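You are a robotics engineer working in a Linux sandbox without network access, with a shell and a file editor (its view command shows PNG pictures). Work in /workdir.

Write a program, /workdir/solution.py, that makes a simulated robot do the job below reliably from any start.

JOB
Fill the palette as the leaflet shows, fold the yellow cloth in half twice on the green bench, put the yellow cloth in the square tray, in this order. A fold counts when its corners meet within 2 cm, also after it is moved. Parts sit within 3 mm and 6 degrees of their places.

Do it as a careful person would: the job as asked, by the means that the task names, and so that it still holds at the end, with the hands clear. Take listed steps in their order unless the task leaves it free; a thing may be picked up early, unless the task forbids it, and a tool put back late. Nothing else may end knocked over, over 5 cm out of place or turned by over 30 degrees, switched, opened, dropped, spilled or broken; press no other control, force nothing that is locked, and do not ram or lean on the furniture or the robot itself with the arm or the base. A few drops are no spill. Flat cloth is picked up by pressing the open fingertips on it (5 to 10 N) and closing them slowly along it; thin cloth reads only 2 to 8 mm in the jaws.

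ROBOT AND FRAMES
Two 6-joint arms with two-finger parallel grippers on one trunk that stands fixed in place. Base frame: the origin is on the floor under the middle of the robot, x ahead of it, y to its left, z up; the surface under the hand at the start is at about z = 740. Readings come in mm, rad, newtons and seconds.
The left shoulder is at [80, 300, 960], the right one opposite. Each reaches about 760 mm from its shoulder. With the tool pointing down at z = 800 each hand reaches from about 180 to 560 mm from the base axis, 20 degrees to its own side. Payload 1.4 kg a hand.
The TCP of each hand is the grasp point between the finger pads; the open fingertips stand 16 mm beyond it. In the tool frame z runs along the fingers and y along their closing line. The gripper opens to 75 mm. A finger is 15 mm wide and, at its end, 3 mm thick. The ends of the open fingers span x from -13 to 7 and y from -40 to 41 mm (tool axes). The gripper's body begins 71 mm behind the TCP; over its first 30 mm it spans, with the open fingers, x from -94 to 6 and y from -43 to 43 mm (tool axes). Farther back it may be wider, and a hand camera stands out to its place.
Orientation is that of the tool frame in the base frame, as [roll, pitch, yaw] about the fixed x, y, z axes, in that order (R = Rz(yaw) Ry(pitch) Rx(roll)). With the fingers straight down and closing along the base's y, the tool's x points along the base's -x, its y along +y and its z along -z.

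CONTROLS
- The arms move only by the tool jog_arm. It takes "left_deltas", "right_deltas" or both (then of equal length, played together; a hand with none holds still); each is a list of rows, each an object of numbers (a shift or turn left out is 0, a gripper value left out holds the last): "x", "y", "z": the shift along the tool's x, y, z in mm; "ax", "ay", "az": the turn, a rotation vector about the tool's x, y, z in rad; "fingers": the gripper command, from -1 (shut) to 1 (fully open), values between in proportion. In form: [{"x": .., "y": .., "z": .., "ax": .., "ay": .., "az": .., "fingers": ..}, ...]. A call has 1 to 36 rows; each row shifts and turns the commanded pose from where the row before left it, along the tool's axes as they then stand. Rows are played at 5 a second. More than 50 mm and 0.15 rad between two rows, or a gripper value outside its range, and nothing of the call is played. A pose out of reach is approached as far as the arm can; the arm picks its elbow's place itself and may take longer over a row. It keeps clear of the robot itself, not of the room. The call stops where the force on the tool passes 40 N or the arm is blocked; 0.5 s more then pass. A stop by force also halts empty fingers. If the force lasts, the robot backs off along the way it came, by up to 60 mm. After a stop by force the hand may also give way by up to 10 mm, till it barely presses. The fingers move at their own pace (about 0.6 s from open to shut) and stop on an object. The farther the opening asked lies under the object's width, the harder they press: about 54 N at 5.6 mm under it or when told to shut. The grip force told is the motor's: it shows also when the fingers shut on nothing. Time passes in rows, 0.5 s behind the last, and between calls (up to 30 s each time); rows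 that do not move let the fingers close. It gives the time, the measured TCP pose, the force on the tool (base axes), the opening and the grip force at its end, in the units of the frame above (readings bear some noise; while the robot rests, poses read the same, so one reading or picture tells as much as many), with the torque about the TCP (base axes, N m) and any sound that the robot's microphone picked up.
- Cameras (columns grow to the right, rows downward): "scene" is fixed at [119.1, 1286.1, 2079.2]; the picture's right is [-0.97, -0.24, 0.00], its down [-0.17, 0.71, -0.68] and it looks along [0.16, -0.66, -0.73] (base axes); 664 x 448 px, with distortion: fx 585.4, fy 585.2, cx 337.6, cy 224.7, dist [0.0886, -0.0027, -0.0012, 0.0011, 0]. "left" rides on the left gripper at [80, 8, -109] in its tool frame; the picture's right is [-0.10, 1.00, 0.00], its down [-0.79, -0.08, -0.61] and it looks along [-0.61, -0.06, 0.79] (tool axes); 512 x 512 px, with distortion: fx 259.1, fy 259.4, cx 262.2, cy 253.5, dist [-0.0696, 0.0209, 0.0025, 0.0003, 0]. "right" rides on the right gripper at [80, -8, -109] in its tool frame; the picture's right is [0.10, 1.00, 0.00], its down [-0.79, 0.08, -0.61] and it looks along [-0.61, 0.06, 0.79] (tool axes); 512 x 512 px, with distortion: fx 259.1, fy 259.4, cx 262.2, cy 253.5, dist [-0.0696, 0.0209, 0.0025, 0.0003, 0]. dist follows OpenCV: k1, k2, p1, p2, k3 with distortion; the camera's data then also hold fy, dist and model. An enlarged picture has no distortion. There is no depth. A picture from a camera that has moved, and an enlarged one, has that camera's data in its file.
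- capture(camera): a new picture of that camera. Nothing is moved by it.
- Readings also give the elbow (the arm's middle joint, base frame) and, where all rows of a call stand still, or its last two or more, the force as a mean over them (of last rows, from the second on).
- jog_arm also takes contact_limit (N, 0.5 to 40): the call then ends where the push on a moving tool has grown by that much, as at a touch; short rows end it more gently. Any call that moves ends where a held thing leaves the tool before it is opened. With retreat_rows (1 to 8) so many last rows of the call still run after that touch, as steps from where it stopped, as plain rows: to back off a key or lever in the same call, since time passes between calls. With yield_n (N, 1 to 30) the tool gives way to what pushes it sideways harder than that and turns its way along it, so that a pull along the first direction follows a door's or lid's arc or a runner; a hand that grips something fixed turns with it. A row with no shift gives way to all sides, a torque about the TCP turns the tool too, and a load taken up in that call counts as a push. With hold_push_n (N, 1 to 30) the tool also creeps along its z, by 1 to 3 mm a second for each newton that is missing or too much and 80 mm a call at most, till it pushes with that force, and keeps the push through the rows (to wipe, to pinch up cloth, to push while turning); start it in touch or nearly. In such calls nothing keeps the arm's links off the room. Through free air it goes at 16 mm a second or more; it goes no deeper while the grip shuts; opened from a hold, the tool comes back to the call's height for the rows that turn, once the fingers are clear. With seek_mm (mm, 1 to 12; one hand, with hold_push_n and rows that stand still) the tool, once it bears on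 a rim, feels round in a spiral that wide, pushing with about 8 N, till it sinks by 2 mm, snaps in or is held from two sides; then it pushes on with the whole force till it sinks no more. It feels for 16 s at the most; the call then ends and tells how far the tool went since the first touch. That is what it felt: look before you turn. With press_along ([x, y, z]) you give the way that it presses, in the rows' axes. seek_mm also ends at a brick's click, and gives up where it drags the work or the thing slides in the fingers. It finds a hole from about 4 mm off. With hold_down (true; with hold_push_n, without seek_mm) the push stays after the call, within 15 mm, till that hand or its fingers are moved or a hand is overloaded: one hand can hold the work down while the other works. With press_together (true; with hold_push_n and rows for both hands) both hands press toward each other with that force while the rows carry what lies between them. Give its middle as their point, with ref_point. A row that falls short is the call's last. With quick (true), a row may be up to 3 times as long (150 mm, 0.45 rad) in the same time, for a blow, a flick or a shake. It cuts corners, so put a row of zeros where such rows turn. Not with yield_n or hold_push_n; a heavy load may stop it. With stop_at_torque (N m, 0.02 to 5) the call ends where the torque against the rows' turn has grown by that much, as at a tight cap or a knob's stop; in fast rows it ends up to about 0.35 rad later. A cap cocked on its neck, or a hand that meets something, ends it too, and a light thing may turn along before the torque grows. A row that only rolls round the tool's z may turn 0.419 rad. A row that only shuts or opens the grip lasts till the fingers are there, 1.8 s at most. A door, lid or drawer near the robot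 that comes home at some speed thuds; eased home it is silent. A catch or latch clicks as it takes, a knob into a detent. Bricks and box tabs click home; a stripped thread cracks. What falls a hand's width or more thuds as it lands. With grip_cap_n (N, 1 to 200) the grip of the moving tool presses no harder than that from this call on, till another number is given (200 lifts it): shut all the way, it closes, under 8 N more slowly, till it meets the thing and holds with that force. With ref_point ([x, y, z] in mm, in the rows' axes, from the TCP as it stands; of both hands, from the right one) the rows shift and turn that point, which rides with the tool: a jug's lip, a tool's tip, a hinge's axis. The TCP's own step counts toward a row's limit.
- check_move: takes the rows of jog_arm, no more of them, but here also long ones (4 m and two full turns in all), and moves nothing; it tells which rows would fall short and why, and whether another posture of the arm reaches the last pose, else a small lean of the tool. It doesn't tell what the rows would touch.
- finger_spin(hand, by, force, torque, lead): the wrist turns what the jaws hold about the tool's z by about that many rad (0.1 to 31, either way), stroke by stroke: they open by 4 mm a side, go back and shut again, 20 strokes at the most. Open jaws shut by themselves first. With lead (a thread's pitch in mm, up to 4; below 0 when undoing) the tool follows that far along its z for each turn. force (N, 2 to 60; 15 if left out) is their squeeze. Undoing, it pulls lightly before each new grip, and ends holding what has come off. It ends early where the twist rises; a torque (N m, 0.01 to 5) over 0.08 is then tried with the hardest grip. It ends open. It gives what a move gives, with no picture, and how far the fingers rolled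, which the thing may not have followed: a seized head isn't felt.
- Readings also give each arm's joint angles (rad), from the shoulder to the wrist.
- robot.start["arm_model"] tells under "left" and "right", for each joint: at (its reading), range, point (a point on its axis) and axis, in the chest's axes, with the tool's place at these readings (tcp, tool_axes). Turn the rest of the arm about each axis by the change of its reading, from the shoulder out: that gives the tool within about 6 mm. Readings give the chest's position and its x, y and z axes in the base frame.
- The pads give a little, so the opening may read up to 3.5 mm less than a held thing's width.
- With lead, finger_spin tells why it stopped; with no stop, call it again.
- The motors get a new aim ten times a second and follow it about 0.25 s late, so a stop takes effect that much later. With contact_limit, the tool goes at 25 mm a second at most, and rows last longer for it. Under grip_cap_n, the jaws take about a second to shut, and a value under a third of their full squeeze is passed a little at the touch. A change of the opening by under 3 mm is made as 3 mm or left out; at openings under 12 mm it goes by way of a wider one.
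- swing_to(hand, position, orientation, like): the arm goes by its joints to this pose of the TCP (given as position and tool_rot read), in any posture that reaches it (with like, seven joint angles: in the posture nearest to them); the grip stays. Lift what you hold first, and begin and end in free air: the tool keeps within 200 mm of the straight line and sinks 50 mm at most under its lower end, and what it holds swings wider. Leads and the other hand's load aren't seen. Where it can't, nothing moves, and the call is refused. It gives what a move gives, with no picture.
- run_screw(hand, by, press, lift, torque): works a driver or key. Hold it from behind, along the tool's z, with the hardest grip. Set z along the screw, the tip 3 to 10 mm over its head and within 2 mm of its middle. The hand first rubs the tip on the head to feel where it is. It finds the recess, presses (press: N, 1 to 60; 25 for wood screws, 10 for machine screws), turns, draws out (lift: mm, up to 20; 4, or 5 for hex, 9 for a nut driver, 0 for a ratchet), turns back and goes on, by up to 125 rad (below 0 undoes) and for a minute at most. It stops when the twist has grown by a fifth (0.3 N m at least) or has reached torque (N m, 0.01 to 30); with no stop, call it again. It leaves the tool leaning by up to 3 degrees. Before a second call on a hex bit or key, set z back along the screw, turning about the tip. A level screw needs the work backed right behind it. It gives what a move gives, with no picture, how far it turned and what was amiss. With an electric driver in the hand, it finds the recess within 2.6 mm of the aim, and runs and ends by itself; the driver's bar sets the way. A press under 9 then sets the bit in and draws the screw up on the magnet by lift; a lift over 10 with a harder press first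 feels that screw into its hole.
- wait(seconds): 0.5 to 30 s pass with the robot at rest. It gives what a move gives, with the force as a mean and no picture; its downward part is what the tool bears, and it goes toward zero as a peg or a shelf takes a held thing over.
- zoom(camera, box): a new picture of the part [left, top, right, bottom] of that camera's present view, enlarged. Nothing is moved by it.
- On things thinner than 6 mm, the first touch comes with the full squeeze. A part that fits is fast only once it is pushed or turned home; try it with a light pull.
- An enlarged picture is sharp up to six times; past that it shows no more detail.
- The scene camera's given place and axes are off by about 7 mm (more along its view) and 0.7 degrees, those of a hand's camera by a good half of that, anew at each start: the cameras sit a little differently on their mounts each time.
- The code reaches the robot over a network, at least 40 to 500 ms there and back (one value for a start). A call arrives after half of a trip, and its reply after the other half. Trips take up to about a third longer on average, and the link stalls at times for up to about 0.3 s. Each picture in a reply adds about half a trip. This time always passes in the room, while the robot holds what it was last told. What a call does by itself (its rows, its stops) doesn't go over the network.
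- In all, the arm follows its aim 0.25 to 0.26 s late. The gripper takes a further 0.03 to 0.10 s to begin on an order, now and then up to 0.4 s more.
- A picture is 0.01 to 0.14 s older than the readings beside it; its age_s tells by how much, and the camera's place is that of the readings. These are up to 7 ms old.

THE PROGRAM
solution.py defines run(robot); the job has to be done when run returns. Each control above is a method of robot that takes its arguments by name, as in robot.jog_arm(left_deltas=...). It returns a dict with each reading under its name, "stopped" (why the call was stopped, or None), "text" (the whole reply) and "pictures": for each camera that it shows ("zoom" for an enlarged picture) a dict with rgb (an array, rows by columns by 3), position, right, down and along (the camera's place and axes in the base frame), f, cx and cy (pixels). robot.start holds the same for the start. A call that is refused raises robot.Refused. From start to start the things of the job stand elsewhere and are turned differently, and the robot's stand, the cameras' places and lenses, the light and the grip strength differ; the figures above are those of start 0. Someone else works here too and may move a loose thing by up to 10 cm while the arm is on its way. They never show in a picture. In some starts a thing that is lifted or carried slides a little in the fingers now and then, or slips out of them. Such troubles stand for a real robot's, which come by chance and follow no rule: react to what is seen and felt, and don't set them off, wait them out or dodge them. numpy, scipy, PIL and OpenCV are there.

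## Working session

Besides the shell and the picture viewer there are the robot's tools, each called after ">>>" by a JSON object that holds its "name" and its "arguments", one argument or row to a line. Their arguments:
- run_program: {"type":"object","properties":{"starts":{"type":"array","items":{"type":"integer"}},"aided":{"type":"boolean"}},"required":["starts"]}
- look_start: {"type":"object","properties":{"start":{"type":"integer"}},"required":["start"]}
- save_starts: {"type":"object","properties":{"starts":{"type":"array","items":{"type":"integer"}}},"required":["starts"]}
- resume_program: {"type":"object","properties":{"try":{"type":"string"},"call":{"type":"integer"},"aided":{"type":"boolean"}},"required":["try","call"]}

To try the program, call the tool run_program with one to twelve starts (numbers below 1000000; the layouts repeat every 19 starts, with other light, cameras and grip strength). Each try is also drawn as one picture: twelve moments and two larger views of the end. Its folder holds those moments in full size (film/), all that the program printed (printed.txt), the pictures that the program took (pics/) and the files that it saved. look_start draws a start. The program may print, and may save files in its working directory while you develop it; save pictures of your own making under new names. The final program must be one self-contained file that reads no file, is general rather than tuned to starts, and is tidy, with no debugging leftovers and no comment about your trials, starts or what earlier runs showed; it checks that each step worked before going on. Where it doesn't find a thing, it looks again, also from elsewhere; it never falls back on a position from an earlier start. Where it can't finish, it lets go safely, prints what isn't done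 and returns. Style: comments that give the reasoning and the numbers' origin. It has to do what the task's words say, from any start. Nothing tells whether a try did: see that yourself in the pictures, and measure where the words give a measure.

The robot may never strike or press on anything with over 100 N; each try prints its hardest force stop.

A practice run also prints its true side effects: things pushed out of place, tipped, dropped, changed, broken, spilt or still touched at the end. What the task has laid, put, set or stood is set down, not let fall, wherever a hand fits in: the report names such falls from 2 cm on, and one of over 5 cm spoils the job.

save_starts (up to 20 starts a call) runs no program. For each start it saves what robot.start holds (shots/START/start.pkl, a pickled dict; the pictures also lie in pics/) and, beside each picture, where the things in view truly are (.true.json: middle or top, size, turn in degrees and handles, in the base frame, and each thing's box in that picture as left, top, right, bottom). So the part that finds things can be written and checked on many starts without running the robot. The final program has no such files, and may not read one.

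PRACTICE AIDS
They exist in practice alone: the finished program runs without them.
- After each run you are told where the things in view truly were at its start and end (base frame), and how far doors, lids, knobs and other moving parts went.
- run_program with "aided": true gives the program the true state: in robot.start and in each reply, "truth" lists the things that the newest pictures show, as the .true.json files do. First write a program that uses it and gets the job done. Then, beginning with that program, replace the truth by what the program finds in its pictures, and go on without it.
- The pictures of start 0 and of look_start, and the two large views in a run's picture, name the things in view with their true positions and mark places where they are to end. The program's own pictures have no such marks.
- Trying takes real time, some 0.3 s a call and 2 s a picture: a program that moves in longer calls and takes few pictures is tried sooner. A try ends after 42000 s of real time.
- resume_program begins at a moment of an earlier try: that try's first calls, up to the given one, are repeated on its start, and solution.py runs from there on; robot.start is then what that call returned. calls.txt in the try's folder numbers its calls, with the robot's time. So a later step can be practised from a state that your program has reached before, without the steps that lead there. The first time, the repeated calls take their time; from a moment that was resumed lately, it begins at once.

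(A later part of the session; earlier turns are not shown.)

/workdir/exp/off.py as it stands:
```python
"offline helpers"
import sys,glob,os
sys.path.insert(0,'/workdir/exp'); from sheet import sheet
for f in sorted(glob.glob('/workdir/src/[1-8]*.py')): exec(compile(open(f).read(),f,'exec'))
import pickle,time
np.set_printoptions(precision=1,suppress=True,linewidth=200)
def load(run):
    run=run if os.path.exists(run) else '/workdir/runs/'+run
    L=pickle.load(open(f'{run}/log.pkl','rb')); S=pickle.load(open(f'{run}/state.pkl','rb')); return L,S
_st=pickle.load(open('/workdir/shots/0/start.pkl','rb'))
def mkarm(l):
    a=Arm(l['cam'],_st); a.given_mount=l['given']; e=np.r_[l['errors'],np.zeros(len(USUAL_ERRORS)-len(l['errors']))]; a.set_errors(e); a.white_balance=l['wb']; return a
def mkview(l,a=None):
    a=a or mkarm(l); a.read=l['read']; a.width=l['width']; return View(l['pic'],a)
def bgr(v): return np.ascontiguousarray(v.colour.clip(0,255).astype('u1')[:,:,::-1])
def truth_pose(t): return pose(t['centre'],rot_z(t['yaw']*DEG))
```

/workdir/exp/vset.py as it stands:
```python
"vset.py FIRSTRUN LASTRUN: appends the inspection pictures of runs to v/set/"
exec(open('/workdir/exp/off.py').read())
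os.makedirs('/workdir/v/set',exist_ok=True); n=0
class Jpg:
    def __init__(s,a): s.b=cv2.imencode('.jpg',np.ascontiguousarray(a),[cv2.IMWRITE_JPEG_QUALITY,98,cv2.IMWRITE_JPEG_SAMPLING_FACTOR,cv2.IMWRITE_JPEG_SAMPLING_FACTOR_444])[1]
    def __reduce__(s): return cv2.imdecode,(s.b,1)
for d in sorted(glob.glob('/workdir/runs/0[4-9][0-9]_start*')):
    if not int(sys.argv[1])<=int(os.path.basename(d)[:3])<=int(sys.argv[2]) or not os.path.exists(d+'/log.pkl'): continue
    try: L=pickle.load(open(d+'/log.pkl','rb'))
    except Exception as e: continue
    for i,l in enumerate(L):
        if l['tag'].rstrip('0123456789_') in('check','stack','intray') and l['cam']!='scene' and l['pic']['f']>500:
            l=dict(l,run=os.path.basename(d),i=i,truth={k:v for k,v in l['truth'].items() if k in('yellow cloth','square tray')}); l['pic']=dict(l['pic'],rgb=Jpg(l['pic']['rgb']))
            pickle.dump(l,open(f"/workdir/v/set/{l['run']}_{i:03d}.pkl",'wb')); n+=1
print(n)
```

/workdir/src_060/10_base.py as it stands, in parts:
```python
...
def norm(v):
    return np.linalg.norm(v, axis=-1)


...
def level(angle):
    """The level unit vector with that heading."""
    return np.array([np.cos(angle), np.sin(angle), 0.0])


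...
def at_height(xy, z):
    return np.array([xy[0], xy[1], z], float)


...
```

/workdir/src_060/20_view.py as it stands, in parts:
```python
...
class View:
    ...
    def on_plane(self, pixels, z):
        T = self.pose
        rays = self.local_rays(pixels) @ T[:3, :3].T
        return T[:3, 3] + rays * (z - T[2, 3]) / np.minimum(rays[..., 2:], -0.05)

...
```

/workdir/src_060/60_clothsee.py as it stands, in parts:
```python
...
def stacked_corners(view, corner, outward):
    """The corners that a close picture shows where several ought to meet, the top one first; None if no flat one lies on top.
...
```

```bash
cd /workdir; python3 exp/vset.py 60 60; cat > exp/v7.py <<'E'
"fold-1 readings by component: v7.py first"
exec(open('/workdir/exp/off.py').read())
res={}
for f in sorted(glob.glob('/workdir/v/set/*.pkl')):
    if int(os.path.basename(f)[:3])<int(sys.argv[1]): continue
    l=pickle.load(open(f,'rb')); t=l['tag']
    if t!='check1': continue
    v=mkview(l); C=np.array(l['truth']['yellow cloth']['own_corners']); mid=v.on_plane(np.array([256.,256.]),745)
    C=C[np.argsort(norm(C-mid))[:2]]; c=C.mean(0); m=np.array(l['truth']['yellow cloth']['centre']); outward=level(np.pi*0.75*np.sign(c[1]-m[1])); d=norm(C[:,None]-C).max()
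    if d>80: continue
    P=stacked_corners(v,at_height(c,745),outward)
    dv=abs(C[0]-C[1])
    res.setdefault((round(d),round(dv[0]),round(dv[1]),l['run'],l['cam']),[]).append((99,99) if P is None else tuple(np.round(np.ptp(P,axis=0)[:2]).astype(int).tolist()))
for k in sorted(res): print('%d(%d,%d)'%k[:3],k[3][:3]+'_'+k[3][9:],k[4][0],*['%d,%d'%r for r in res[k]],end=' | ')
E
time python3 exp/v7.py 53
```

```text
147
2(0,0) 058_47 l 12,2 5,0 | 3(0,2) 058_14 l 9,2 4,0 | 3(1,1) 058_38 l 11,2 14,5 | 3(1,3) 060_25 l 0,4 1,4 | 3(3,1) 060_44 l 3,0 1,1 | 4(3,0) 060_6 l 0,1 0,0 | 5(0,5) 053_38 l 0,0 | 5(2,4) 053_47 l 4,3 | 5(2,4) 060_25 l 3,7 0,4 | 5(3,3) 060_14 l 2,2 0,0 | 5(3,3) 060_38 r 0,4 1,3 | 5(4,2) 060_38 l 0,0 0,0 | 5(5,2) 060_21 l 4,2 5,2 | 6(0,6) 060_44 r 0,7 2,44 | 6(1,6) 056_64 l 0,1 0,1 | 6(3,3) 056_77 l 22,2 5,5 | 6(3,5) 053_25 l 4,3 | 6(3,5) 060_19 r 4,40 4,6 | 6(3,5) 060_28 l 4,4 4,5 | 6(4,4) 060_19 l 6,2 5,4 | 6(5,3) 060_21 l 6,1 5,2 | 6(5,4) 060_2 l 6,4 6,4 | 6(6,1) 056_73 l 0,2 1,2 | 7(0,7) 058_9 l 1,1 0,0 | 7(1,5) 056_64 l 24,32 1,2 | 7(1,5) 060_47 l 3,0 0,1 | 7(1,7) 058_28 l 0,0 0,0 | 7(2,6) 060_2 l 4,9 0,7 | 7(3,6) 058_6 l 4,5 1,0 | 7(4,5) 060_28 r 3,8 1,25 | 7(4,6) 053_25 r 4,7 | 7(7,1) 053_14 l 28,6 | 7(7,1) 053_19 l 26,1 | 7(7,2) 053_44 l 21,0 | 8(0,8) 060_21 r 1,7 2,8 | 8(1,8) 053_28 r 21,47 | 8(1,8) 058_21 r 1,60 2,45 | 8(1,8) 058_47 r 12,42 1,8 | 8(1,8) 060_47 r 2,44 0,8 | 8(2,8) 058_25 l 0,1 1,1 | 8(4,7) 056_68 l 21,2 1,1 | 8(5,5) 053_21 l 6,4 | 8(5,5) 058_2 l 7,4 6,4 | 8(5,6) 058_44 l 5,6 4,6 | 8(8,1) 060_21 l 8,2 8,2 | 9(1,7) 053_9 l 1,2 | 9(2,8) 056_64 l 3,7 0,3 | 9(3,1) 060_9 l 9,6 1,3 | 9(3,7) 053_28 l 5,4 | 9(3,8) 053_38 r 0,8 | 9(3,8) 058_19 r 4,8 4,8 | 9(5,7) 060_9 l 6,6 6,7 | 9(5,8) 056_73 l 23,8 12,9 | 9(5,8) 058_38 r 8,44 6,8 | 9(6,6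) 053_21 r 21,13 | 10(1,4) 058_19 l 7,2 4,2 | 10(1,9) 060_25 r 3,11 1,9 | 10(1,10) 060_44 r 15,2 11,54 | 10(4,6) 053_2 l 6,4 | 10(4,9) 058_9 r 3,47 4,10 | 10(5,0) 056_69 l 14,6 6,1 | 10(9,5) 056_77 l 26,9 12,5 | 10(10,2) 056_77 l 10,11 10,5 | 11(1,3) 056_69 l 4,13 4,7 | 11(1,11) 053_6 r 1,12 | 11(6,5) 058_21 l 8,1 8,4 | 11(7,8) 060_2 r 33,8 27,10 | 11(8,1) 056_75 l 10,3 11,1 | 11(10,3) 053_19 r 33,5 | 12(2,8) 053_44 r 17,13 | 12(2,11) 053_2 r 20,13 | 12(2,12) 056_72 l 1,0 2,13 | 12(3,10) 056_65 l 6,7 5,8 | 12(4,6) 053_28 l 24,6 | 12(9,8) 060_28 r 0,1 10,8 | 12(10,5) 053_2 l 8,10 | 13(0,6) 056_65 l 10,12 3,2 | 13(1,13) 058_28 r 14,12 12,38 | 13(2,10) 060_21 r 3,38 1,42 | 13(3,12) 056_64 l 17,11 16,11 | 13(3,12) 056_77 r 18,12 7,14 | 13(3,12) 060_19 r 6,10 5,11 | 13(11,6) 056_73 l 42,3 42,6 | 14(1,10) 060_6 r 10,27 4,29 | 14(1,14) 060_38 r 16,22 4,22 | 14(4,13) 058_10 r 4,15 2,13 | 14(5,4) 053_6 l 9,4 | 14(6,13) 060_19 l 10,15 12,11 | 14(11,9) 056_69 r 7,12 2,6 | 15(1,15) 058_44 r 17,9 9,10 | 15(2,15) 060_9 r 18,8 9,9 | 15(5,14) 056_64 r 21,15 12,16 | 15(13,7) 056_68 r 12,8 13,8 | 16(1,13) 053_10 r 64,8 | 16(7,0) 056_65 l 54,17 48,11 | 16(11,11) 056_65 r 12,11 13,11 | 16(12,10) 053_9 r 12,12 | 16(14,7) 053_44 l 24,6 | 17(1,17) 058_2 r 13,11 9,9 | 17(1,17) 058_6 r 13,9 13,7 | 17(2,17) 056_69 r 21,15 13,18 | 17(7,15) 053_47 r 23,56 | 17(7,16) 056_73 r 26,21 8,21 | 17(9,15) 053_25 r 40,16 | 17(16,1) 056_77 r 14,10 11,12 | 17(17,1) 056_62 l 13,2 3,5 | 18(1,18) 060_2 r 16,10 14,4 | 18(2,18) 060_25 r 11,18 13,9 | 18(6,1) 060_28 l 13,9 10,4 | 18(8,13) 056_64 r 7,42 7,16 | 18(9,8) 053_28 r 4,26 | 18(9,16) 056_62 r 17,20 10,16 | 18(14,11) 060_6 l 32,6 3,16 | 19(15,9) 053_14 r 14,16 | 19(19,1) 060_38 l 27,5 24,1 | 20(3,5) 056_69 l 16,2 7,2 | 20(20,4) 060_14 r 18,27 14,40 | 21(2,11)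 056_69 r 13,11 8,10 | 21(14,14) 056_65 r 28,11 16,13 | 21(17,12) 058_25 r 18,11 18,12 | 22(8,20) 058_14 r 12,18 10,19 | 22(18,12) 056_73 r 14,48 33,9 | 23(4,18) 053_10 l 10,3 | 23(6,17) 056_72 r 2,27 2,21 | 23(15,11) 058_10 l 12,6 10,6 | 23(15,18) 056_65 l 15,18 15,19 16,18 15,19 | 23(18,14) 056_73 r 78,33 55,14 | 24(3,10) 053_44 r 11,13 | 24(6,12) 056_69 l 18,10 14,10 | 24(14,19) 056_65 l 15,19 15,19 | 25(18,14) 060_10 l 12,8 15,6 | 25(24,7) 060_10 r 21,2 18,0 | 26(10,24) 056_77 r 40,63 11,22 | 26(16,17) 056_65 r 13,25 15,21 | 27(25,8) 060_21 r 20,13 22,10 | 28(28,2) 060_9 r 18,6 16,6 | 30(5,20) 053_2 r 34,28 | 31(5,18) 056_64 r 4,38 23,32 | 32(0,32) 053_14 r 19,25 | 33(15,4) 053_25 l 46,1 | 34(33,10) 060_44 l 32,10 20,10 | 35(12,33) 056_65 r 14,72 12,67 | 36(23,4) 056_64 l 43,8 38,13 | 37(25,27) 056_69 r 3,63 3,57 | 42(26,32) 060_6 r 28,28 26,30 | 43(3,29) 056_75 r 24,20 12,21 | 43(42,6) 053_14 l 6,60 | 48(47,0) 060_14 l 41,0 44,3 | 52(15,50) 056_65 r 50,46 34,50 | 
real	1m20.142s
user	1m19.344s
sys	0m1.785s
```

```bash
cd /workdir; for s in 19 2 25 28 38 44 47 6 9 21 10 14; do echo "== $s"; grep -A4 -E "  TOP left" runs/060_start$s/notes.txt | grep -E "hang|half|laid" | cut -c1-130; grep -B2 -E "TROUBLE (the cloth isn|a pose)" runs/060_start$s/notes.txt | grep -v -E "TROUBLE|^--" | cut -c1-150; done
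```

```text
== 19
  hang L1 [222, 20, 840] 2-1 [64, 156, 224] | L4 [284, -79, 1056] 3-4 [15, 37, -7] d [280, 41] top 1080.0 log 55
  half 120 154 [0, 0]
  laid L1 [328, 9, 742] 2-1 [187, 167, 45] | L4 [519, -81, 784] 3-4 [0, 49, -2] d [255, 49] top 810.0 log 55
== 2
  hang L1 [339, -117, 828] 2-1 [-5, 259, -50] | L4 [335, -15, 1026] 3-4 [12, 218, 43] d [264, 223] top 1069.0 log 49
  half 124 154 [0, 0]
  laid L1 [421, -127, 752] 2-1 [-94, 277, -8] | L4 [561, -10, 754] 3-4 [13, 208, 37] d [293, 212] top 803.0 log 49
  hang L1 [291, 69, 823] 2-1 [47, 146, 230] | L4 [326, -118, 1037] 3-4 [-13, 27, -8] d [276, 31] top 1067.0 log 68
  half 127 154 [0, 0]
  laid L1 [393, 61, 741] 2-1 [172, 151, 35] | L4 [562, -121, 763] 3-4 [-22, 29, -2] d [232, 36] top 794.0 log 68
TAKE [('left', True, 1.5, 1, 2), ('right', False, 0.3, 3, 34)]
  sight right False [509.  -69.3 740. ] None true [ 24.  -17.7  16. ] log 72
  pinch left slid [5.4 2.3 2.1] w 2.5 2.5 lean 0.0 yaw -116 held [ 3.9 -9.7 18.1]
  sight right False [ 586.1 -176.8  740. ] None true [-23.1  45.8  39. ] log 84
  pinch left slid [ 0.4 -0.3  0.4] w 3.4 3.4 lean 0.0 yaw -88 held [11.9 -0.8 12.9]
  sight right False [ 575.8 -145.   740. ] None true [-11.8  15.   39. ] log 90
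  pinch right slid [-1.3 -0.4 -2.2] w 2.5 2.5 lean 0.07 yaw 112 held [-74.6  63.6  -0. ]
  sight left True [461.6 254.1 740. ] None true [-36.6 -23.1  18. ] log 101
TAKE [('left', True, 1.4, 3, 81), ('right', False, 0.5, 2, 6)]
  sight right False [ 328.2 -152.   740. ] None true [-6.2  1.   1. ] log 122
== 25
  hang L1 [308, 41, 840] 2-1 [48, 163, 221] | L4 [330, -49, 1043] 3-4 [-11, 212, 0] d [279, 212] top 1079.0 log 78
  half 96 154 [0, 0]
  laid L1 [399, 51, 747] 2-1 [192, 161, 41] | L4 [562, -42, 768] 3-4 [-19, 206, 0] d [254, 207] top 801.0 log 78
== 28
  hang L1 [261, 38, 836] 2-1 [75, 172, 222] | L4 [337, -76, 1039] 3-4 [-6, 259, 24] d [291, 260] top 1071.0 log 49
  half 111 154 [0, 0]
  laid L1 [372, 40, 742] 2-1 [184, 164, 45] | L4 [566, -69, 766] 3-4 [-5, 252, 20] d [251, 253] top 798.0 log 49
  hang L1 [380, -81, 773] 2-1 [-103, 244, 27] | L4 [323, -40, 1032] 3-4 [15, 223, 1] d [266, 224] top 1083.0 log 130
  half 108 154 [0, 0]
  laid L1 [323, -94, 741] 2-1 [20, 130, 6] | L4 [549, -39, 762] 3-4 [10, 218, -5] d [132, 218] top 803.0 log 130
== 38
  hang L1 [313, -82, 783] 2-1 [-10, 251, 50] | L4 [287, -18, 1041] 3-4 [30, 193, -16] d [256, 196] top 1084.0 log 82
  half 105 154 [0, 0]
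  laid L1 [306, -97, 746] 2-1 [33, 277, -5] | L4 [510, -14, 773] 3-4 [31, 200, -26] d [279, 204] top 802.0 log 82
== 44
  hang L1 [354, -70, 760] 2-1 [1, 130, 44] | L4 [334, -62, 1046] 3-4 [-10, 242, 11] d [137, 242] top 1080.0 log 82
  half 117 154 [0, 0]
  laid L1 [305, -74, 742] 2-1 [35, 139, 1] | L4 [563, -62, 769] 3-4 [-8, 241, 7] d [143, 241] top 801.0 log 82
TAKE [('left', True, 1.0, 1, 33), ('right', True, 1.0, 2, 9)]
  sight left True [596.4 177.9 740. ] None true [-5.4 -1.9 33. ] log 96
== 47
  hang L1 [274, 76, 828] 2-1 [70, 130, 239] | L4 [334, -74, 1050] 3-4 [-1, 10, 0] d [281, 10] top 1077.0 log 76
  half 137 154 [0, 0]
  laid L1 [381, 81, 759] 2-1 [191, 126, 30] | L4 [561, -69, 773] 3-4 [-1, 10, 1] d [231, 10] top 799.0 log 76
  pinch left slid [11.2  0.9  2.3] w 3.1 3.1 lean 0.0 yaw -57 held [12.6 -0.4  2.6]
  sight right False [ 572.1 -142.   740. ] None true [-30.1   5.    3. ] log 97
  pinch left slid [13.5  4.1  1.9] w 8.8 8.6 lean 0.0 yaw -56 held [ 22.4  -4.4 -16.6]
  sight right False [613.1 -47.8 740. ] None true [-91.1  -5.2   3. ] log 103
== 6
  hang L1 [278, -7, 839] 2-1 [65, 185, 222] | L4 [356, -30, 1044] 3-4 [-4, 7, -19] d [296, 21] top 1069.0 log 55
  half 108 154 [0, 0]
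  laid L1 [388, -12, 742] 2-1 [186, 187, 42] | L4 [580, -30, 761] 3-4 [2, 5, -10] d [267, 11] top 796.0 log 55
  hang L1 [355, 195, 1020] 2-1 [-8, -3, -3] | L4 [310, 12, 845] 3-4 [6, -116, 199] d [9, 230] top 1072.0 log 113
  half 135 154 [0, 0]
  laid L1 [580, 194, 742] 2-1 [-8, -6, -1] | L4 [407, 19, 750] 3-4 [140, -126, 22] d [10, 190] top 795.0 log 113
  pinch left slid [  9.  -15.2   6.4] w 2.9 2.9 lean 0.63 yaw -96 held [-23.6 -63.9  35.4]
  sight right True [537.4 -64.3 740. ] None true [ 38.6 -18.7   1. ] log 72
  pinch left slid [-12.3  -8.5   7.4] w 1.9 1.9 lean 0.42 yaw 19 held [-37.7   9.8   3.2]
  sight right True [423.6  80.1 740. ] None true [-62.6  38.9  22. ] log 84
== 9
  hang L1 [313, -110, 798] 2-1 [5, 266, -28] | L4 [329, -46, 1037] 3-4 [-4, 214, 11] d [268, 214] top 1078.0 log 76
  half 108 154 [0, 0]
  laid L1 [362, -142, 742] 2-1 [-45, 307, 0] | L4 [560, -43, 757] 3-4 [-6, 206, 17] d [310, 207] top 801.0 log 76
== 21
  hang L1 [291, -85, 800] 2-1 [52, 268, -16] | L4 [337, -55, 1015] 3-4 [-4, 253, 38] d [273, 256] top 1074.0 log 76
  half 108 154 [0, 0]
  laid L1 [351, -117, 750] 2-1 [-24, 310, -9] | L4 [556, -54, 745] 3-4 [3, 247, 29] d [311, 249] top 798.0 log 76
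  hang L1 [336, 211, 782] 2-1 [1, -14, 273] | L4 [353, -93, 778] 3-4 [3, 50, 248] d [273, 253] top 1061.0 log 119
  half 121 154 [0, 0]
  laid L1 [336, 215, 741] 2-1 [226, -22, 41] | L4 [325, -99, 745] 3-4 [244, 57, 7] d [231, 251] top 789.0 log 119
== 10
  hang L1 [333, 195, 1038] 2-1 [-23, -9, 12] | L4 [315, -98, 1058] 3-4 [13, 35, -7] d [27, 38] top 1081.0 log 140
  half 119 154 [0, 0]
  laid L1 [561, 193, 762] 2-1 [-25, -10, 16] | L4 [546, -97, 786] 3-4 [13, 35, -7] d [31, 38] top 807.0 log 140
  over L1 [324, 192, 759] 2-1 [18, 4, -7] | L4 [302, -112, 743] 3-4 [23, 22, 20] d [20, 38] top 763.0 log 34
   tips [array([347.6, 171.4, 750.8]), array([338.3, -73.9, 747.4])] floor [743, 740]
== 14
  hang L1 [352, 171, 785] 2-1 [-7, 8, 269] | L4 [295, -82, 874] 3-4 [35, -22, 163] d [269, 168] top 1076.0 log 34
  half 134 154 [0, 0]
  laid L1 [340, 171, 752] 2-1 [236, 8, 25] | L4 [362, -144, 741] 3-4 [209, 41, 21] d [237, 214] top 801.0 log 34
  hang L1 [336, 236, 1028] 2-1 [-18, -9, 18] | L4 [317, 45, 832] 3-4 [-1, -116, 240] d [27, 267] top 1072.0 log 52
  half 122 154 [0, 0]
  laid L1 [563, 235, 753] 2-1 [-20, -8, 15] | L4 [413, 55, 741] 3-4 [133, -129, 57] d [26, 194] top 798.0 log 52
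```

```bash
cd /workdir; sed -n 95,361p src/10_base.py
```

```text
# ------------------------------------------------------------------ the arms

# Link lengths of robot.start["arm_model"], brought to zero angles. Joints: base yaw, three
# parallel pitches, wrist yaw, roll. The left arm is the mirror image of the right one.
UPPER_ARM, FOREARM, WRIST, SHOULDER_OUT = 264.0, np.array([-60.0, 0, 245.0]), 74.0, 20.0
WRIST_TO_TCP = np.array([44.0, 0, 166.3])
# The joints' ranges. The arm is straight at an elbow angle of 0.24 rad; near that it jitters and may flip.
JOINT_LOW = np.array([-2.5, -1.53, 0.45, -1.53, -1.53, -2.05])
JOINT_HIGH = np.array([2.5, 2.05, 3.05, 1.53, 1.53, 2.05])
ROW_MM, ROW_RAD, CALL_ROWS = 45.0, 0.135, 36  # just inside the limits of jog_arm
ROW_JOINT = 0.16  # what a joint follows in one row without falling behind
STIFFNESS = np.array([80, 80, 80, 10, 10, 10.0])  # N m/rad, from the torque that is read for a joint's lag
JAW = 75.0
# What the calibration expects of an arm (see Arm.set_errors), and the spread about it.
USUAL_ERRORS = np.r_[np.zeros(6), np.array([0.3, 0.1, 0.9]) * DEG, np.zeros(9)]
ERROR_SPREAD = np.r_[np.array([0.7, 0.6, 0.6, 2.0, 2.0, 3.0, 0.3, 0.3, 0.3]) * DEG,
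                     np.full(3, 4.0), np.full(3, 0.4 * DEG), np.full(3, 4.0)]


def hand_points(opening):
    """Outermost points of a hand (tool axes): four of the fingertips, then finger roots, camera and wrist motors."""
    tip, root = opening / 2 + 2.5, max(43, opening / 2 + 30)
    return np.array([[x, side * y, z] for x, y, z in
                     [(6, tip, 16), (-4, tip, 16), (10, root, -68), (-94, root, -68), (98, 22, -95), (98, 22, -130),
                      (-95, 45, -170), (5, 45, -170), (-95, 45, -280), (5, 45, -280)] for side in (-1, 1)], float)


class Arm:
    """Kinematics of one arm, and the map between the poses that are read and the true ones."""

    def __init__(self, name, start):
        self.name = name
        self.side = 1 if name == "left" else -1
        self.base = np.array([60.0, 300.0 * self.side, 960.0])
        self.update(start)
        self.aim = self.read                # the commanded pose, in the terms of the readings
        self.opening = self.width           # the commanded opening
        self.given_mount = inverse(self.read) @ camera_pose(start["pictures"][name])
        self.white_balance = np.ones(3, np.float32)
        self.set_errors(USUAL_ERRORS)
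        self.lens = View(start["pictures"][name], self)

    def update(self, reply):
        turn = Rotation.from_euler("xyz", reply[self.name + "_tool_rot"]).as_matrix()
        self.read = pose(reply[self.name + "_position"], turn)
        self.width = reply[self.name + "_gripper_width"]
        self.force = np.array(reply[self.name + "_ft_force"])

    def set_errors(self, errors):
        """Six joint zero errors, three sags, the camera's shift and turn, and the TCP's error amid its work space."""
        self.errors = errors
        middle = self.joints(pose(self.base + [330, 0, -160], hand_down(0)))
        self.offset = errors[15:18] + (self.forward(middle) - self.forward(middle + self.bend(middle)))[:3, 3]
        self.mount = pose(self.given_mount[:3, 3] + errors[9:12], rot(errors[12:15]) @ self.given_mount[:3, :3])

    def bend(self, q):
        """How far the links stand from their motors: a zero error, and a sag that grows with the lever."""
        upper, fore, hand = np.sin(q[1]), np.sin(q[1] + q[2] - 0.24), np.sin(q[1] + q[2] + q[3])
        levers = [0, upper + 0.6 * fore + 0.2 * hand - 0.8, fore + 0.3 * hand - 0.9, hand, 0, 0]
        return self.errors[:6] + np.r_[0, self.errors[6:9], 0, 0] * levers

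    def forward(self, q):
        pitch = np.cumsum(q[1:4])
        wrist = (rot_y(pitch[0]) @ UP * UPPER_ARM + rot_y(pitch[1]) @ FOREARM
                 + rot_y(pitch[2]) @ UP * WRIST + [SHOULDER_OUT, 0, 0])
        R = rot_z(q[0]) @ rot_y(pitch[2]) @ rot_x(q[4]) @ rot_z(q[5])
        return pose(self.base + rot_z(q[0]) @ wrist + R @ WRIST_TO_TCP, R)

    def joints(self, T):
        """The elbow-up joint angles of a pose; too far away, they are those of the straight arm."""
        wrist = T[:3, 3] - T[:3, :3] @ WRIST_TO_TCP - self.base
        yaw = heading(wrist)
        M = rot_z(-yaw) @ T[:3, :3]
        pitch = np.arctan2(M[0, 2], M[2, 2]) % (2 * np.pi)
        out = norm(wrist[:2]) - SHOULDER_OUT - WRIST * np.sin(pitch)
        up = wrist[2] - WRIST * np.cos(pitch)
        fore = norm(FOREARM)
        bow = np.arccos(np.clip((out ** 2 + up ** 2 - UPPER_ARM ** 2 - fore ** 2) / (2 * UPPER_ARM * fore), -1, 1))
        shoulder = np.arctan2(out, up) - np.arctan2(fore * np.sin(bow), UPPER_ARM + fore * np.cos(bow))
        elbow = bow + np.arctan2(-FOREARM[0], FOREARM[2])
        return np.array([yaw, shoulder, elbow, pitch - shoulder - elbow,
                         -np.arcsin(np.clip(M[1, 2], -1, 1)), np.arctan2(M[1, 0], M[1, 1])])

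    def true_of(self, read):
        q = self.joints(read)
        return shifted(self.forward(q + self.bend(q)), self.offset)

    def motors_for(self, T):
        q = self.joints(shifted(T, -self.offset))
        return q - self.bend(q - self.bend(q))

    def read_of(self, T):
        return self.forward(self.motors_for(T))

    def slack(self, T):
        """How far (rad) the nearest joint is from its end at a true pose; below 0 it is out of reach."""
        q = self.joints(shifted(T, -self.offset))
        both = np.array([q, q - self.bend(q)])  # the links have their stops, the motors their ranges
        # Near the straight arm, the elbow turns about three times as fast as the other joints.
        return min((both - JOINT_LOW).min(), (JOINT_HIGH - both).min(), (q[2] - JOINT_LOW[2]) / 3)

    def within_reach(self, T):
        """A waypoint in free air, or the nearest that the joints allow."""
        if self.slack(T) > 0.02:
            return T
        q = np.clip(self.joints(shifted(T, -self.offset)), JOINT_LOW + 0.12, JOINT_HIGH - 0.12)
        return shifted(self.forward(q), self.offset)

    @property
    def pose(self):
        return self.true_of(self.read)

    @property
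    def goal(self):
        """The true pose that the present command stands for."""
        return self.true_of(self.aim)

    def between(self, start, q_end, share):
        """A straight line for the TCP, with the turn of a move by joints, which never winds the wrist up."""
        q_start = self.joints(start)
        by_joints = self.forward(q_start + share * (q_end - q_start))
        straight = pose((1 - share) * start[:3, 3] + share * self.forward(q_end)[:3, 3], by_joints[:3, :3])
        for part in np.linspace(1, 0, 11):
            T = shifted(by_joints, part * (straight[:3, 3] - by_joints[:3, 3]))
            q = self.joints(T)
            if np.all(q > JOINT_LOW) and np.all(q < JOINT_HIGH):
                break
        return T


class Rig:
    """The robot: moves in true poses, and pictures with true camera poses."""

    def __init__(self, robot):
        self.robot = robot
        self.left, self.right = Arm("left", robot.start), Arm("right", robot.start)
        self.arms = (self.left, self.right)
        self.moved = False

    def other(self, arm):
        return self.right if arm is self.left else self.left

    def take(self, reply):
        for arm in self.arms:
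            arm.update(reply)
        return reply

    def wait(self, seconds=0.5):
        self.take(self.robot.wait(seconds=seconds))

    def rest(self):
        """Waits till the hands stand still. Once they were seen to swing, one calm reading may be chance."""
        needed = int(self.moved)
        for _ in range(12):
            if needed == 0:
                break
            before = [arm.read for arm in self.arms]
            self.wait()
            gone = max(norm(arm.read[:3, 3] - T[:3, 3]) for arm, T in zip(self.arms, before))
            needed = needed - 1 if gone < 0.5 else 1 + (gone > 1.5)
        self.moved = False

    def send(self, rows, **options):
        """Plays rows ({arm: list}); gives why they were stopped, or None."""
        self.moved = True
        for first in range(0, len(next(iter(rows.values()))), CALL_ROWS):
            deltas = {arm.name + "_deltas": part[first:first + CALL_ROWS] for arm, part in rows.items()}
            try:
                reply = self.take(self.robot.jog_arm(**deltas, **options))
            except self.robot.Refused as refusal:
                note('TROUBLE refused', refusal)  #dev
                return str(refusal)
            if reply["stopped"] or "out of reach" in reply["text"]:
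                return reply["stopped"] or "the hand fell short"
        return None

    def play(self, paths, step=ROW_MM, opening=None, loaded=False, **options):
        """Moves the arms together through true poses ({arm: [poses]}), `step` mm a row at most.

        `opening` holds for the whole move, or is a list with one for each pose. `loaded` tells
        that the hands are meant to end held back by something.
        """
        aims, openings = {arm: [arm.aim] for arm in paths}, []
        for index, ends in enumerate(zip(*paths.values())):
            if any(arm.slack(T) < 0 for arm, T in zip(paths, ends)):
                raise Disturbed("a pose is out of reach")
            goals = [arm.motors_for(T) for arm, T in zip(paths, ends)]
            count = 1
            while True:
                legs = [[aims[arm][-1]] + [arm.between(aims[arm][-1], q, (i + 1) / count) for i in range(count)]
                        for arm, q in zip(paths, goals)]
                steps = [inverse(a) @ b for leg in legs for a, b in zip(leg, leg[1:])]
                turns = [np.abs(np.diff([arm.joints(T) for T in leg], axis=0)).max() for arm, leg in zip(paths, legs)]
                excess = max(max(norm(d[:3, 3]) / step, norm(rot_vector(d[:3, :3])) / ROW_RAD) for d in steps)
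                excess = max(excess, min(max(turns) / ROW_JOINT, 30 / count)) / (3 if options.get("quick") else 1)
                if excess <= 1:
                    break
                count = int(np.ceil(count * excess))
            for arm, leg in zip(paths, legs):
                aims[arm] += leg[1:]
            openings += [opening[index] if np.ndim(opening) else opening] * count
        rows = {arm: [] for arm in aims}
        for arm, chain in aims.items():
            for a, b, width in zip(chain, chain[1:], openings):
                arm.opening, d = arm.opening if width is None else width, inverse(a) @ b
                rows[arm].append(row(d[:3, 3], rot_vector(d[:3, :3]), arm.opening))
        stopped = self.send(rows, **options)
        for arm, chain in aims.items():
            # The robot doesn't tell its command, and shifts it at stops and after pressing. In free
            # air the tool rests within 5 mm of it, so the readings draw the belief back.
            miss = inverse(chain[-1]) @ arm.read
            share = 1.0 if stopped else 0.0 if loaded else 1.0 if norm(miss[:3, 3]) > 7 else 0.4
            arm.aim = chain[-1] @ pose(share * miss[:3, 3], rot(share * rot_vector(miss[:3, :3])))
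        return stopped

    def move_both(self, paths, **options):
        stopped = self.play(paths, **options)
        if stopped:
            raise Disturbed(stopped)

    def move(self, arm, *path, **options):
        self.move_both({arm: list(path)}, **options)

    def settle(self, goals, within=1.5, tries=4):
        """Takes out what the joints' friction leaves between the hands and their poses ({arm: pose})."""
        for _ in range(tries):
            off = {arm: [T] for arm, T in goals.items() if norm(T[:3, 3] - arm.pose[:3, 3]) > within}
            if not off:
                return
            for arm in off:
                arm.aim = arm.read
            self.move_both(off)

    def fingers(self, arms, opening, rows=1, **options):
        """Brings the jaws to an opening, evenly over so many rows."""
        steps = {arm: [{"fingers": finger_command(w)} for w in np.linspace(arm.opening, opening, rows + 1)[1:]] for arm in arms}
        for arm in arms:
            arm.opening = opening
        return self.send(steps, **options)

    def look(self, arm, point=None, span=None):
        """A picture of a hand's camera; with a point, enlarged so that it is `span` mm wide there."""
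        self.rest()  # a picture is older than the pose that comes with it
        if point is None:
            picture = self.robot.capture(camera=arm.name)["pictures"][arm.name]
        else:
            local = apply(inverse(arm.pose @ arm.mount), point)
            half = np.clip(span / 2 * arm.lens.focal[0] / norm(local), 43, 255)
            middle = np.clip(arm.lens.pixels(local), half, 512 - half)
            box = [int(v) for v in (*(middle - half), *(middle + half))]
            picture = self.robot.zoom(camera=arm.name, box=box)["pictures"]["zoom"]
        arm.read = camera_pose(picture) @ inverse(arm.given_mount)
        return View(picture, arm)


def finger_command(opening):
    return float(np.clip(2 * opening / JAW - 1, -1, 1))


def row(shift, turn, opening):
    return dict(zip(("x", "y", "z", "ax", "ay", "az", "fingers"), map(float, [*shift, *turn, finger_command(opening)])))


def camera_pose(picture):
    axes = np.column_stack([picture["right"], picture["down"], picture["along"]])
    return pose(picture["position"], Rotation.from_matrix(axes).as_matrix())
```

```bash
cd /workdir; for s in 19 2 47 6 14 25 28 44; do echo "== $s"; awk '/  TOP left/{f=1} f' runs/060_start$s/notes.txt | grep -E "^SEEN|  area|^TAKE|  pinch|^TROUBLE" | sed -E 's/slid \[[^]]*\] //; s/ lean.*held/ held/; s/ d \[.*//; s/\[\(.advance.*//; s/(True|False) \[.* log/log/; s/ t [0-9.]+ real.*//; s/, 7[0-9][0-9]\]/]/g' | cut -c1-110 | head -34 | tr '\n' ';' | sed 's/;SEEN/\nSEEN/g; s/  */ /g'; echo; done
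```

```text
== 19
SEEN [[515, 180], [504, -31], [478, -90], [328, 9]]; area 0.52 log 59;TAKE [('left', True, 1.1, 0, 28), ('right', True, 1.1, 2, 64)]; pinch left w 2.8 2.8 held [17.6 -2.5 3.9]; pinch right w 1.4 1.4 held [20.6 37.6 3.3]
SEEN [[528, 215], [493, 12], [479, -121], [514, -10]]; area 0.31 log 69;TAKE [('left', False, 1.5, 0, 12), ('right', False, 0.2, 3, 70)]; pinch left w 2.8 2.8 held [20.8 -3.3 7.7]; pinch right w 0.0 0.0 held [ 72.3 16.3 -43.1]; pinch right w 0.0 0.0 held [ 69.4 5.3 -40.1]; pinch right w 0.0 0.0 held [ 70.7 9.9 -41.5];TROUBLE the jaws don't catch the cloth 
SEEN [[536, 219], [493, 12], [479, -121], [514, -10]]; area 0.30 log 77;TAKE [('left', False, 1.5, 0, 9), ('right', True, 1.5, 2, 9)]; pinch left w 2.5 2.5 held [14.2 -2.8 14.2]; pinch right w 0.0 0.0 held [26.8 37.1 2.6]; pinch right w 2.2 2.2 held [7.6 0.2 4. ]
SEEN [[274, 237], [331, 1], [256, -130], [443, 40]]; area 0.36 log 84;TAKE [('left', False, 1.5, 0, 9), ('right', True, 1.1, 1, 71)]; pinch left w 2.8 2.8 held [20.3 -1.7 1.7]; pinch right w 2.5 2.5 held [-44.2 16.1 18.5]
SEEN [[317, 201], [344, -44], [353, -183], [429, 70]]; area 0.49 log 94;TAKE [('left', False, 1.5, 0, 19), ('right', True, 1.5, 3, 6)]; pinch left w 2.5 2.5 held [19.9 -0.6 -6.6]; pinch right w 2.0 2.0 held [7.9 0.9 5.6]
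SEEN [[561, 204], [315, 198], [259, -93], [561, -63]]; area 0.81 log 100;TAKE [('right', True, 1.0, 2, 13)]; pinch right w 2.2 2.2 held [27.3 11.7 13.9];TAKE [('left', True, 1.0, 1, 1)];
== 2
SEEN [[327, 150], [628, 200], [559, 16], [421, -127]]; area 0.83 log 53;TAKE [('left', True, 1.0, 0, 4), ('right', True, 1.0, 3, 13)]; pinch left w 2.3 2.3 held [27.1 0.7 9.8]; pinch right w 0.0 0.0 held [23.6 13.6 7.9]; pinch right w 1.9 1.9 held [16.9 0.2 2. ]
SEEN L1 [295, 219] 2-1 [2, -6, 3] | L4 [287, -95] 3-4 [7, 8, 3]; area 0.53 log 64
SEEN [[549, 207], [393, 61], [565, -120], [533, -87]]; area 0.46 log 72;TAKE [('left', True, 1.5, 1, 2), ('right', False, 0.3, 3, 34)];TROUBLE the cloth isn't where it was 
SEEN [[549, 207], [393, 61], [565, -120], [533, -87]]; area 0.46 log 77;TAKE [('left', False, 0.4, 0, 23), ('right', True, 1.0, 2, 8)]; pinch left w 2.9 2.9 held [7. 0.1 1.5]; pinch right w 1.9 1.9 held [ 6.5 -1.4 -2.2]
SEEN [[558, 241], [601, 75], [564, -131], [526, -42]]; area 0.38 log 83;TAKE [('left', False, 1.1, 0, 19), ('right', False, 1.5, 2, 64)]; pinch left w 2.5 2.5 held [ 3.9 -9.7 18.1];TROUBLE the cloth isn't where it was 
SEEN [[546, 246], [601, 75], [563, -131], [526, -42]]; area 0.37 log 89;TAKE [('left', False, 0.8, 0, 8), ('right', False, 1.5, 2, 43)]; pinch left w 3.4 3.4 held [11.9 -0.8 12.9];TROUBLE the cloth isn't where it was 
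SEEN [[539, 249], [601, 75], [563, -131], [526, -42]]; area 0.37 log 95
SEEN [[417, 229], [453, 88], [357, 11], [365, 24]]; area 0.28 log 100;TAKE [('left', True, 1.4, 0, 52), ('right', False, 0.4, 1, 102)]; pinch right w 2.5 2.5 held [-74.6 63.6 -0. ];TROUBLE the cloth isn't where it was ;
== 47
SEEN [[530, 218], [542, -59], [597, -131], [381, 81]]; area 0.55 log 80;TAKE [('left', False, 0.5, 0, 69), ('right', False, 0.3, 2, 47)]; pinch left w 6.5 4.4 held [22. 6. 2.5]; pinch right w 2.6 2.3 held [ 17.7 -39. -20.9]
SEEN [[523, 209], [528, -62], [564, -142], [477, 144]]; area 0.40 log 96;TAKE [('left', False, 0.4, 3, 19), ('right', False, 0.9, 2, 9)]; pinch left w 3.1 3.1 held [12.6 -0.4 2.6];TROUBLE the cloth isn't where it was 
SEEN [[520, 210], [522, -53], [543, -137], [487, 146]]; area 0.39 log 102;TAKE [('left', False, 0.5, 0, 5), ('right', False, 0.3, 1, 91)]; pinch left w 8.8 8.6 held [ 22.4 -4.4 -16.6];TROUBLE the cloth isn't where it was 
SEEN [[491, 189], [522, -53], [543, -137], [486, 150]]; area 0.41 log 108;TAKE [('left', False, 0.4, 3, 19), ('right', True, 0.8, 2, 86)]; pinch left w 2.6 2.6 held [11.7 -0.7 -9.6]; pinch right w 2.6 2.6 held [56.7 31.1 -6.3]
SEEN [[348, 201], [254, -21], [208, -77], [245, 183]]; area 0.39 log 118;TAKE [('left', False, 1.0, 3, 4), ('right', True, 1.5, 2, 3)]; pinch left w 2.3 2.1 held [ 8.4 -2.9 12.3]; pinch right w 1.0 1.0 held [-43. -12.6 18.8]; pinch right w 2.1 2.1 held [-17.9 19.9 86.9]
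SEEN [[472, 55], [300, -60], [399, -41], [243, 199]]; area 0.45 log 129;TAKE [('left', True, 1.2, 0, 10), ('right', False, 0.7, 1, 79)]; pinch right w 3.4 3.4 held [-60.6 -10.7 34.2]; pinch left w 2.6 2.6 held [ 12.2 -1.4 -10.9];
== 6
SEEN [[561, 169], [576, -21], [558, -23], [388, -12]]; area 0.44 log 59;TAKE [('left', False, 0.4, 0, 10), ('right', True, 1.5, 3, 3)]; pinch left w 2.2 2.2 held [18.8 -1.4 9.3]; pinch right w 2.1 2.1 held [21.8 4.2 1.8]
SEEN [[277, 197], [414, 2], [532, -64], [330, -99]]; area 0.53 log 69;TAKE [('left', True, 1.2, 1, 124), ('right', True, 1.3, 2, 7)]; pinch left w 0.0 0.0 held [-35.9 -65.6 49.1]; pinch left w 0.0 0.0 held [-32.3 -68.1 45.1]; pinch left w 2.9 2.9 held [-23.6 -63.9 35.4];TROUBLE the cloth isn't where it was 
SEEN [[225, 174], [192, 45], [241, 195], [408, 101]]; area 0.32 log 81;TAKE [('left', True, 1.2, 0, 65), ('right', True, 1.4, 3, 33)]; pinch left w 0.5 0.3 held [-38.9 -1.1 -8.1]; pinch left w 1.0 1.0 held [-49.2 6.7 -2.7]; pinch left w 1.9 1.9 held [-37.7 9.8 3.2];TROUBLE the cloth isn't where it was 
SEEN [[215, 183], [186, 52], [225, 185], [365, 110]]; area 0.27 log 89;TAKE [('left', False, 0.4, 2, 63), ('right', True, 1.5, 3, 41)]; pinch left w 2.4 2.4 held [-10.6 -29.3 36.5]; pinch right w 5.0 4.8 held [-8.2 0.9 -0.5]
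SEEN [[317, -87], [366, 201], [537, 142], [604, -65]]; area 0.74 log 95;TAKE [('right', True, 1.0, 0, 8)]; pinch right w 2.2 2.2 held [ 5.8 0.5 -13.6];TAKE [('left', True, 1.0, 1, 1)]; pinch left w 2.2 2.2 held [17.8 1.3 10.3]
SEEN L1 [310, 214] 2-1 [14, -11, -2] | L4 [301, -102] 3-4 [-26, 32, -5]; area 0.52 log 109
SEEN [[549, -109], [564, 180], [561, 198], [407, 19]]; area 0.45 log 117;
== 14
SEEN [[580, 185], [592, -101], [361, -144], [340, 171]]; area 0.83 log 38;TAKE [('left', True, 1.0, 3, 12), ('right', True, 1.0, 2, 3)]; pinch left w 1.9 1.9 held [ 19.6 -0.9 -16.2]; pinch right w 2.3 2.3 held [23. 0.4 8.1]
SEEN L1 [306, 225] 2-1 [-3, 3, 3] | L4 [300, -86] 3-4 [20, 4, 2]; area 0.52 log 48
SEEN [[561, 238], [413, 55], [531, -81], [541, 226]]; area 0.38 log 56;TAKE [('left', False, 0.9, 0, 14), ('right', False, 1.5, 2, 62)]; pinch left w 8.0 8.0 held [-2.7 -2.6 16.9]; pinch right w 3.4 3.4 held [-19.7 0.2 6.1]
SEEN [[571, 216], [447, -20], [564, -100], [567, 189]]; area 0.40 log 62;TAKE [('left', True, 1.2, 3, 27), ('right', True, 1.5, 1, 2)]; pinch left w 0.0 0.0 held [ 27. -37.9 11.1]; pinch left w 2.3 2.3 held [ 28.6 -16.4 14.6]; pinch right w 2.3 2.3 held [21.4 1.9 2.7]
SEEN [[430, 65], [260, -132], [428, 40], [262, 226]]; area 0.43 log 77;TAKE [('left', True, 1.0, 2, 20), ('right', False, 1.0, 1, 19)]; pinch right w 2.7 2.7 held [6.8 0.5 1.4]; pinch left w 2.7 2.7 held [24.7 0.7 1.8]
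SEEN [[400, 18], [590, -62], [615, 197], [299, 193]]; area 0.80 log 83;TAKE [('left', True, 1.0, 3, 2)]; pinch left w 1.9 1.9 held [ 3.9 -1.6 -11.4];TAKE [('right', False, 1.0, 0, 83)]; pinch right w 3.0 3.0 held [-62.9 1.9 19. ]
SEEN [[310, -32], [332, -66], [500, 123], [305, 180]]; area 0.54 log 95;TAKE [('left', True, 1.1, 2, 9), ('right', False, 1.1, 1, 62)]; pinch right w 3.0 3.0 held [-40.9 -20.3 26.9]; pinch left w 2.7 2.7 held [20. -0.9 5.3];
== 25
SEEN [[599, 228], [565, 181], [541, -55], [399, 49]]; area 0.49 log 82;TAKE [('left', False, 0.8, 0, 12), ('right', True, 1.5, 3, 8)]; pinch left w 3.0 3.0 held [20.8 3.1 12.2]; pinch right w 2.2 2.2 held [8.2 7.6 3.4]
SEEN [[290, 199], [419, 158], [543, -102], [229, -85]]; area 0.70 log 102;TAKE [('right', True, 1.0, 3, 6)]; pinch right w 2.6 2.6 held [22.6 -1.3 8. ];TROUBLE no second corner comes out of the cloth 
SEEN [[404, 98], [410, 119], [330, -89], [509, 81]]; area 0.29 log 111;TAKE [('left', True, 1.5, 1, 5), ('right', True, 1.5, 2, 4)]; pinch left w 3.0 3.0 held [ 9. 0.2 19.3]; pinch right w 2.6 2.6 held [17.1 -1.2 1.7]
SEEN [[287, 189], [452, 4], [297, -171], [400, 56]]; area 0.34 log 121;TAKE [('left', True, 1.5, 1, 7), ('right', False, 1.4, 2, 30)]; pinch right w 7.8 7.0 held [ 9.6 0.5 -18.5]; pinch left w 2.2 2.2 held [25.2 12.5 9.5]
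SEEN [[308, 188], [607, 194], [605, -102], [363, -99]]; area 0.83 log 127;TAKE [('left', True, 1.0, 0, 6)]; pinch left w 2.6 2.6 held [19.5 -3.3 6. ];TROUBLE no second corner comes out of the cloth 
SEEN [[340, 37], [377, 183], [488, -31], [299, 43]]; area 0.35 log 136;TAKE [('left', True, 1.5, 1, 4), ('right', False, 0.7, 2, 18)]; pinch right w 3.0 3.0 held [ 6.2 0.8 -15.3]; pinch left w 2.6 2.6 held [22.1 10.1 19.8]
SEEN [[294, 207], [608, 191], [583, -103], [316, -95]]; area 0.93 log 142;TAKE [('left', True, 1.0, 0, 5), ('right', True, 1.0, 3, 5)]; pinch left w 2.6 2.6 held [25.6 -4.9 13.2];
== 28
SEEN [[597, 245], [586, 199], [642, -80], [372, 39]]; area 0.56 log 53;TAKE [('left', False, 1.1, 0, 12), ('right', True, 1.5, 3, 3)]; pinch left w 2.4 2.4 held [ 7.5 1.3 -10.3]; pinch right w 2.2 2.2 held [18.9 1.8 7.9]
SEEN [[265, 208], [492, 201], [560, -97], [253, -97]]; area 0.86 log 63;TAKE [('right', True, 1.0, 3, 2)]; pinch right w 1.8 1.8 held [21. 17.5 16.4];TROUBLE no second corner comes out of the cloth 
SEEN [[343, 97], [421, 145], [395, -73], [487, 68]]; area 0.31 log 70;TAKE [('left', True, 0.9, 3, 68), ('right', True, 1.5, 2, 5)]; pinch left w 2.9 2.9 held [ 28.8 -25.6 -3.5]; pinch right w 2.4 2.4 held [ 17.5 -14.4 5.4]
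SEEN [[371, 223], [376, -91], [565, -96], [537, 200]]; area 0.80 log 76;TAKE [('left', True, 1.0, 0, 14), ('right', True, 1.0, 1, 2)]; pinch left w 2.2 2.2 held [26.3 1.4 16.8]; pinch right w 2.2 2.2 held [22.1 9.1 15.3]
SEEN L1 [276, 201] 2-1 [6, 1, 17] | L4 [297, -112] 3-4 [-9, 8, -3]; area 0.54 log 86
SEEN L1 [272, 185] 2 [3, 5, 10] 3 [3, -12, 3] 4 [4, -14, 5] max 20 top 767.0 log 100; area 0.28 log 100
SEEN L1 [309, -46] 2 [3, 7, 4] 3 [1, -8, 3] 4 [3, -7, 5] max 15 top 777.0 log 113; area 0.25 log 113
SEEN L1 [309, -46] 2 [3, 7, 4] 3 [1, -8, 3] 4 [3, -7, 5] max 15 top 777.0 log 119; area 0.25 log 119
SEEN [[343, 36], [578, 184], [637, -89], [323, -93]]; area 0.80 log 134;TAKE [('left', True, 1.0, 0, 93)]; pinch left w 8.4 3.5 held [-52.4 0.7 -3.7];TAKE [('right', True, 1.0, 3, 11)]; pinch right w 2.2 2.2 held [19.2 1.1 17.7];
== 44
SEEN [[340, 65], [591, 176], [613, -89], [306, -74]]; area 0.81 log 86;TAKE [('left', True, 1.0, 1, 33), ('right', True, 1.0, 2, 9)];TROUBLE the cloth isn't where it was 
SEEN [[340, 65], [591, 176], [613, -89], [306, -74]]; area 0.81 log 101;TAKE [('right', True, 1.0, 3, 3)]; pinch right w 2.3 2.3 held [23.8 9.5 14.7];TROUBLE no second corner comes out of the cloth 
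SEEN [[319, 3], [496, 83], [316, -58], [530, -51]]; area 0.37 log 110;TAKE [('left', True, 0.8, 1, 87), ('right', True, 1.4, 2, 10)]; pinch left w 3.8 3.6 held [59.1 63.7 12.9]; pinch right w 2.1 2.1 held [21.8 -2.5 -9.9]
SEEN [[298, 55], [380, 153], [262, -90], [449, 34]]; area 0.35 log 120;TAKE [('left', True, 1.5, 1, 4), ('right', False, 0.5, 2, 22)]; pinch right w 3.4 3.2 held [21.3 -3.3 -0.1]; pinch left w 2.5 2.5 held [17.3 8.5 12.3]
SEEN [[457, 51], [590, 168], [596, -106], [573, 97]]; area 0.31 log 126;TAKE [('left', False, 0.3, 1, 14), ('right', False, 1.3, 2, 19)]; pinch left w 8.5 8.3 held [10.4 1.6 6.4]; pinch right w 2.6 2.6 held [ 7.3 -1.1 -9.1]
SEEN [[449, 82], [598, 180], [597, -108], [590, 119]]; area 0.28 log 136;TAKE [('left', True, 1.5, 0, 3), ('right', False, 1.5, 2, 11)]; pinch right w 2.3 2.3 held [10.9 -0.8 -3.7]; pinch left w 1.7 1.7 held [14.1 1.9 3.9]
SEEN [[294, 236], [371, 10], [308, -181], [464, 1]]; area 0.48 log 146;TAKE [('left', True, 1.5, 3, 13), ('right', False, 0.9, 2, 10)]; pinch right w 2.6 2.6 held [26.4 -0.9 2. ]; pinch left w 2.3 2.3 held [ 7.7 -1.3 -11.2];
```

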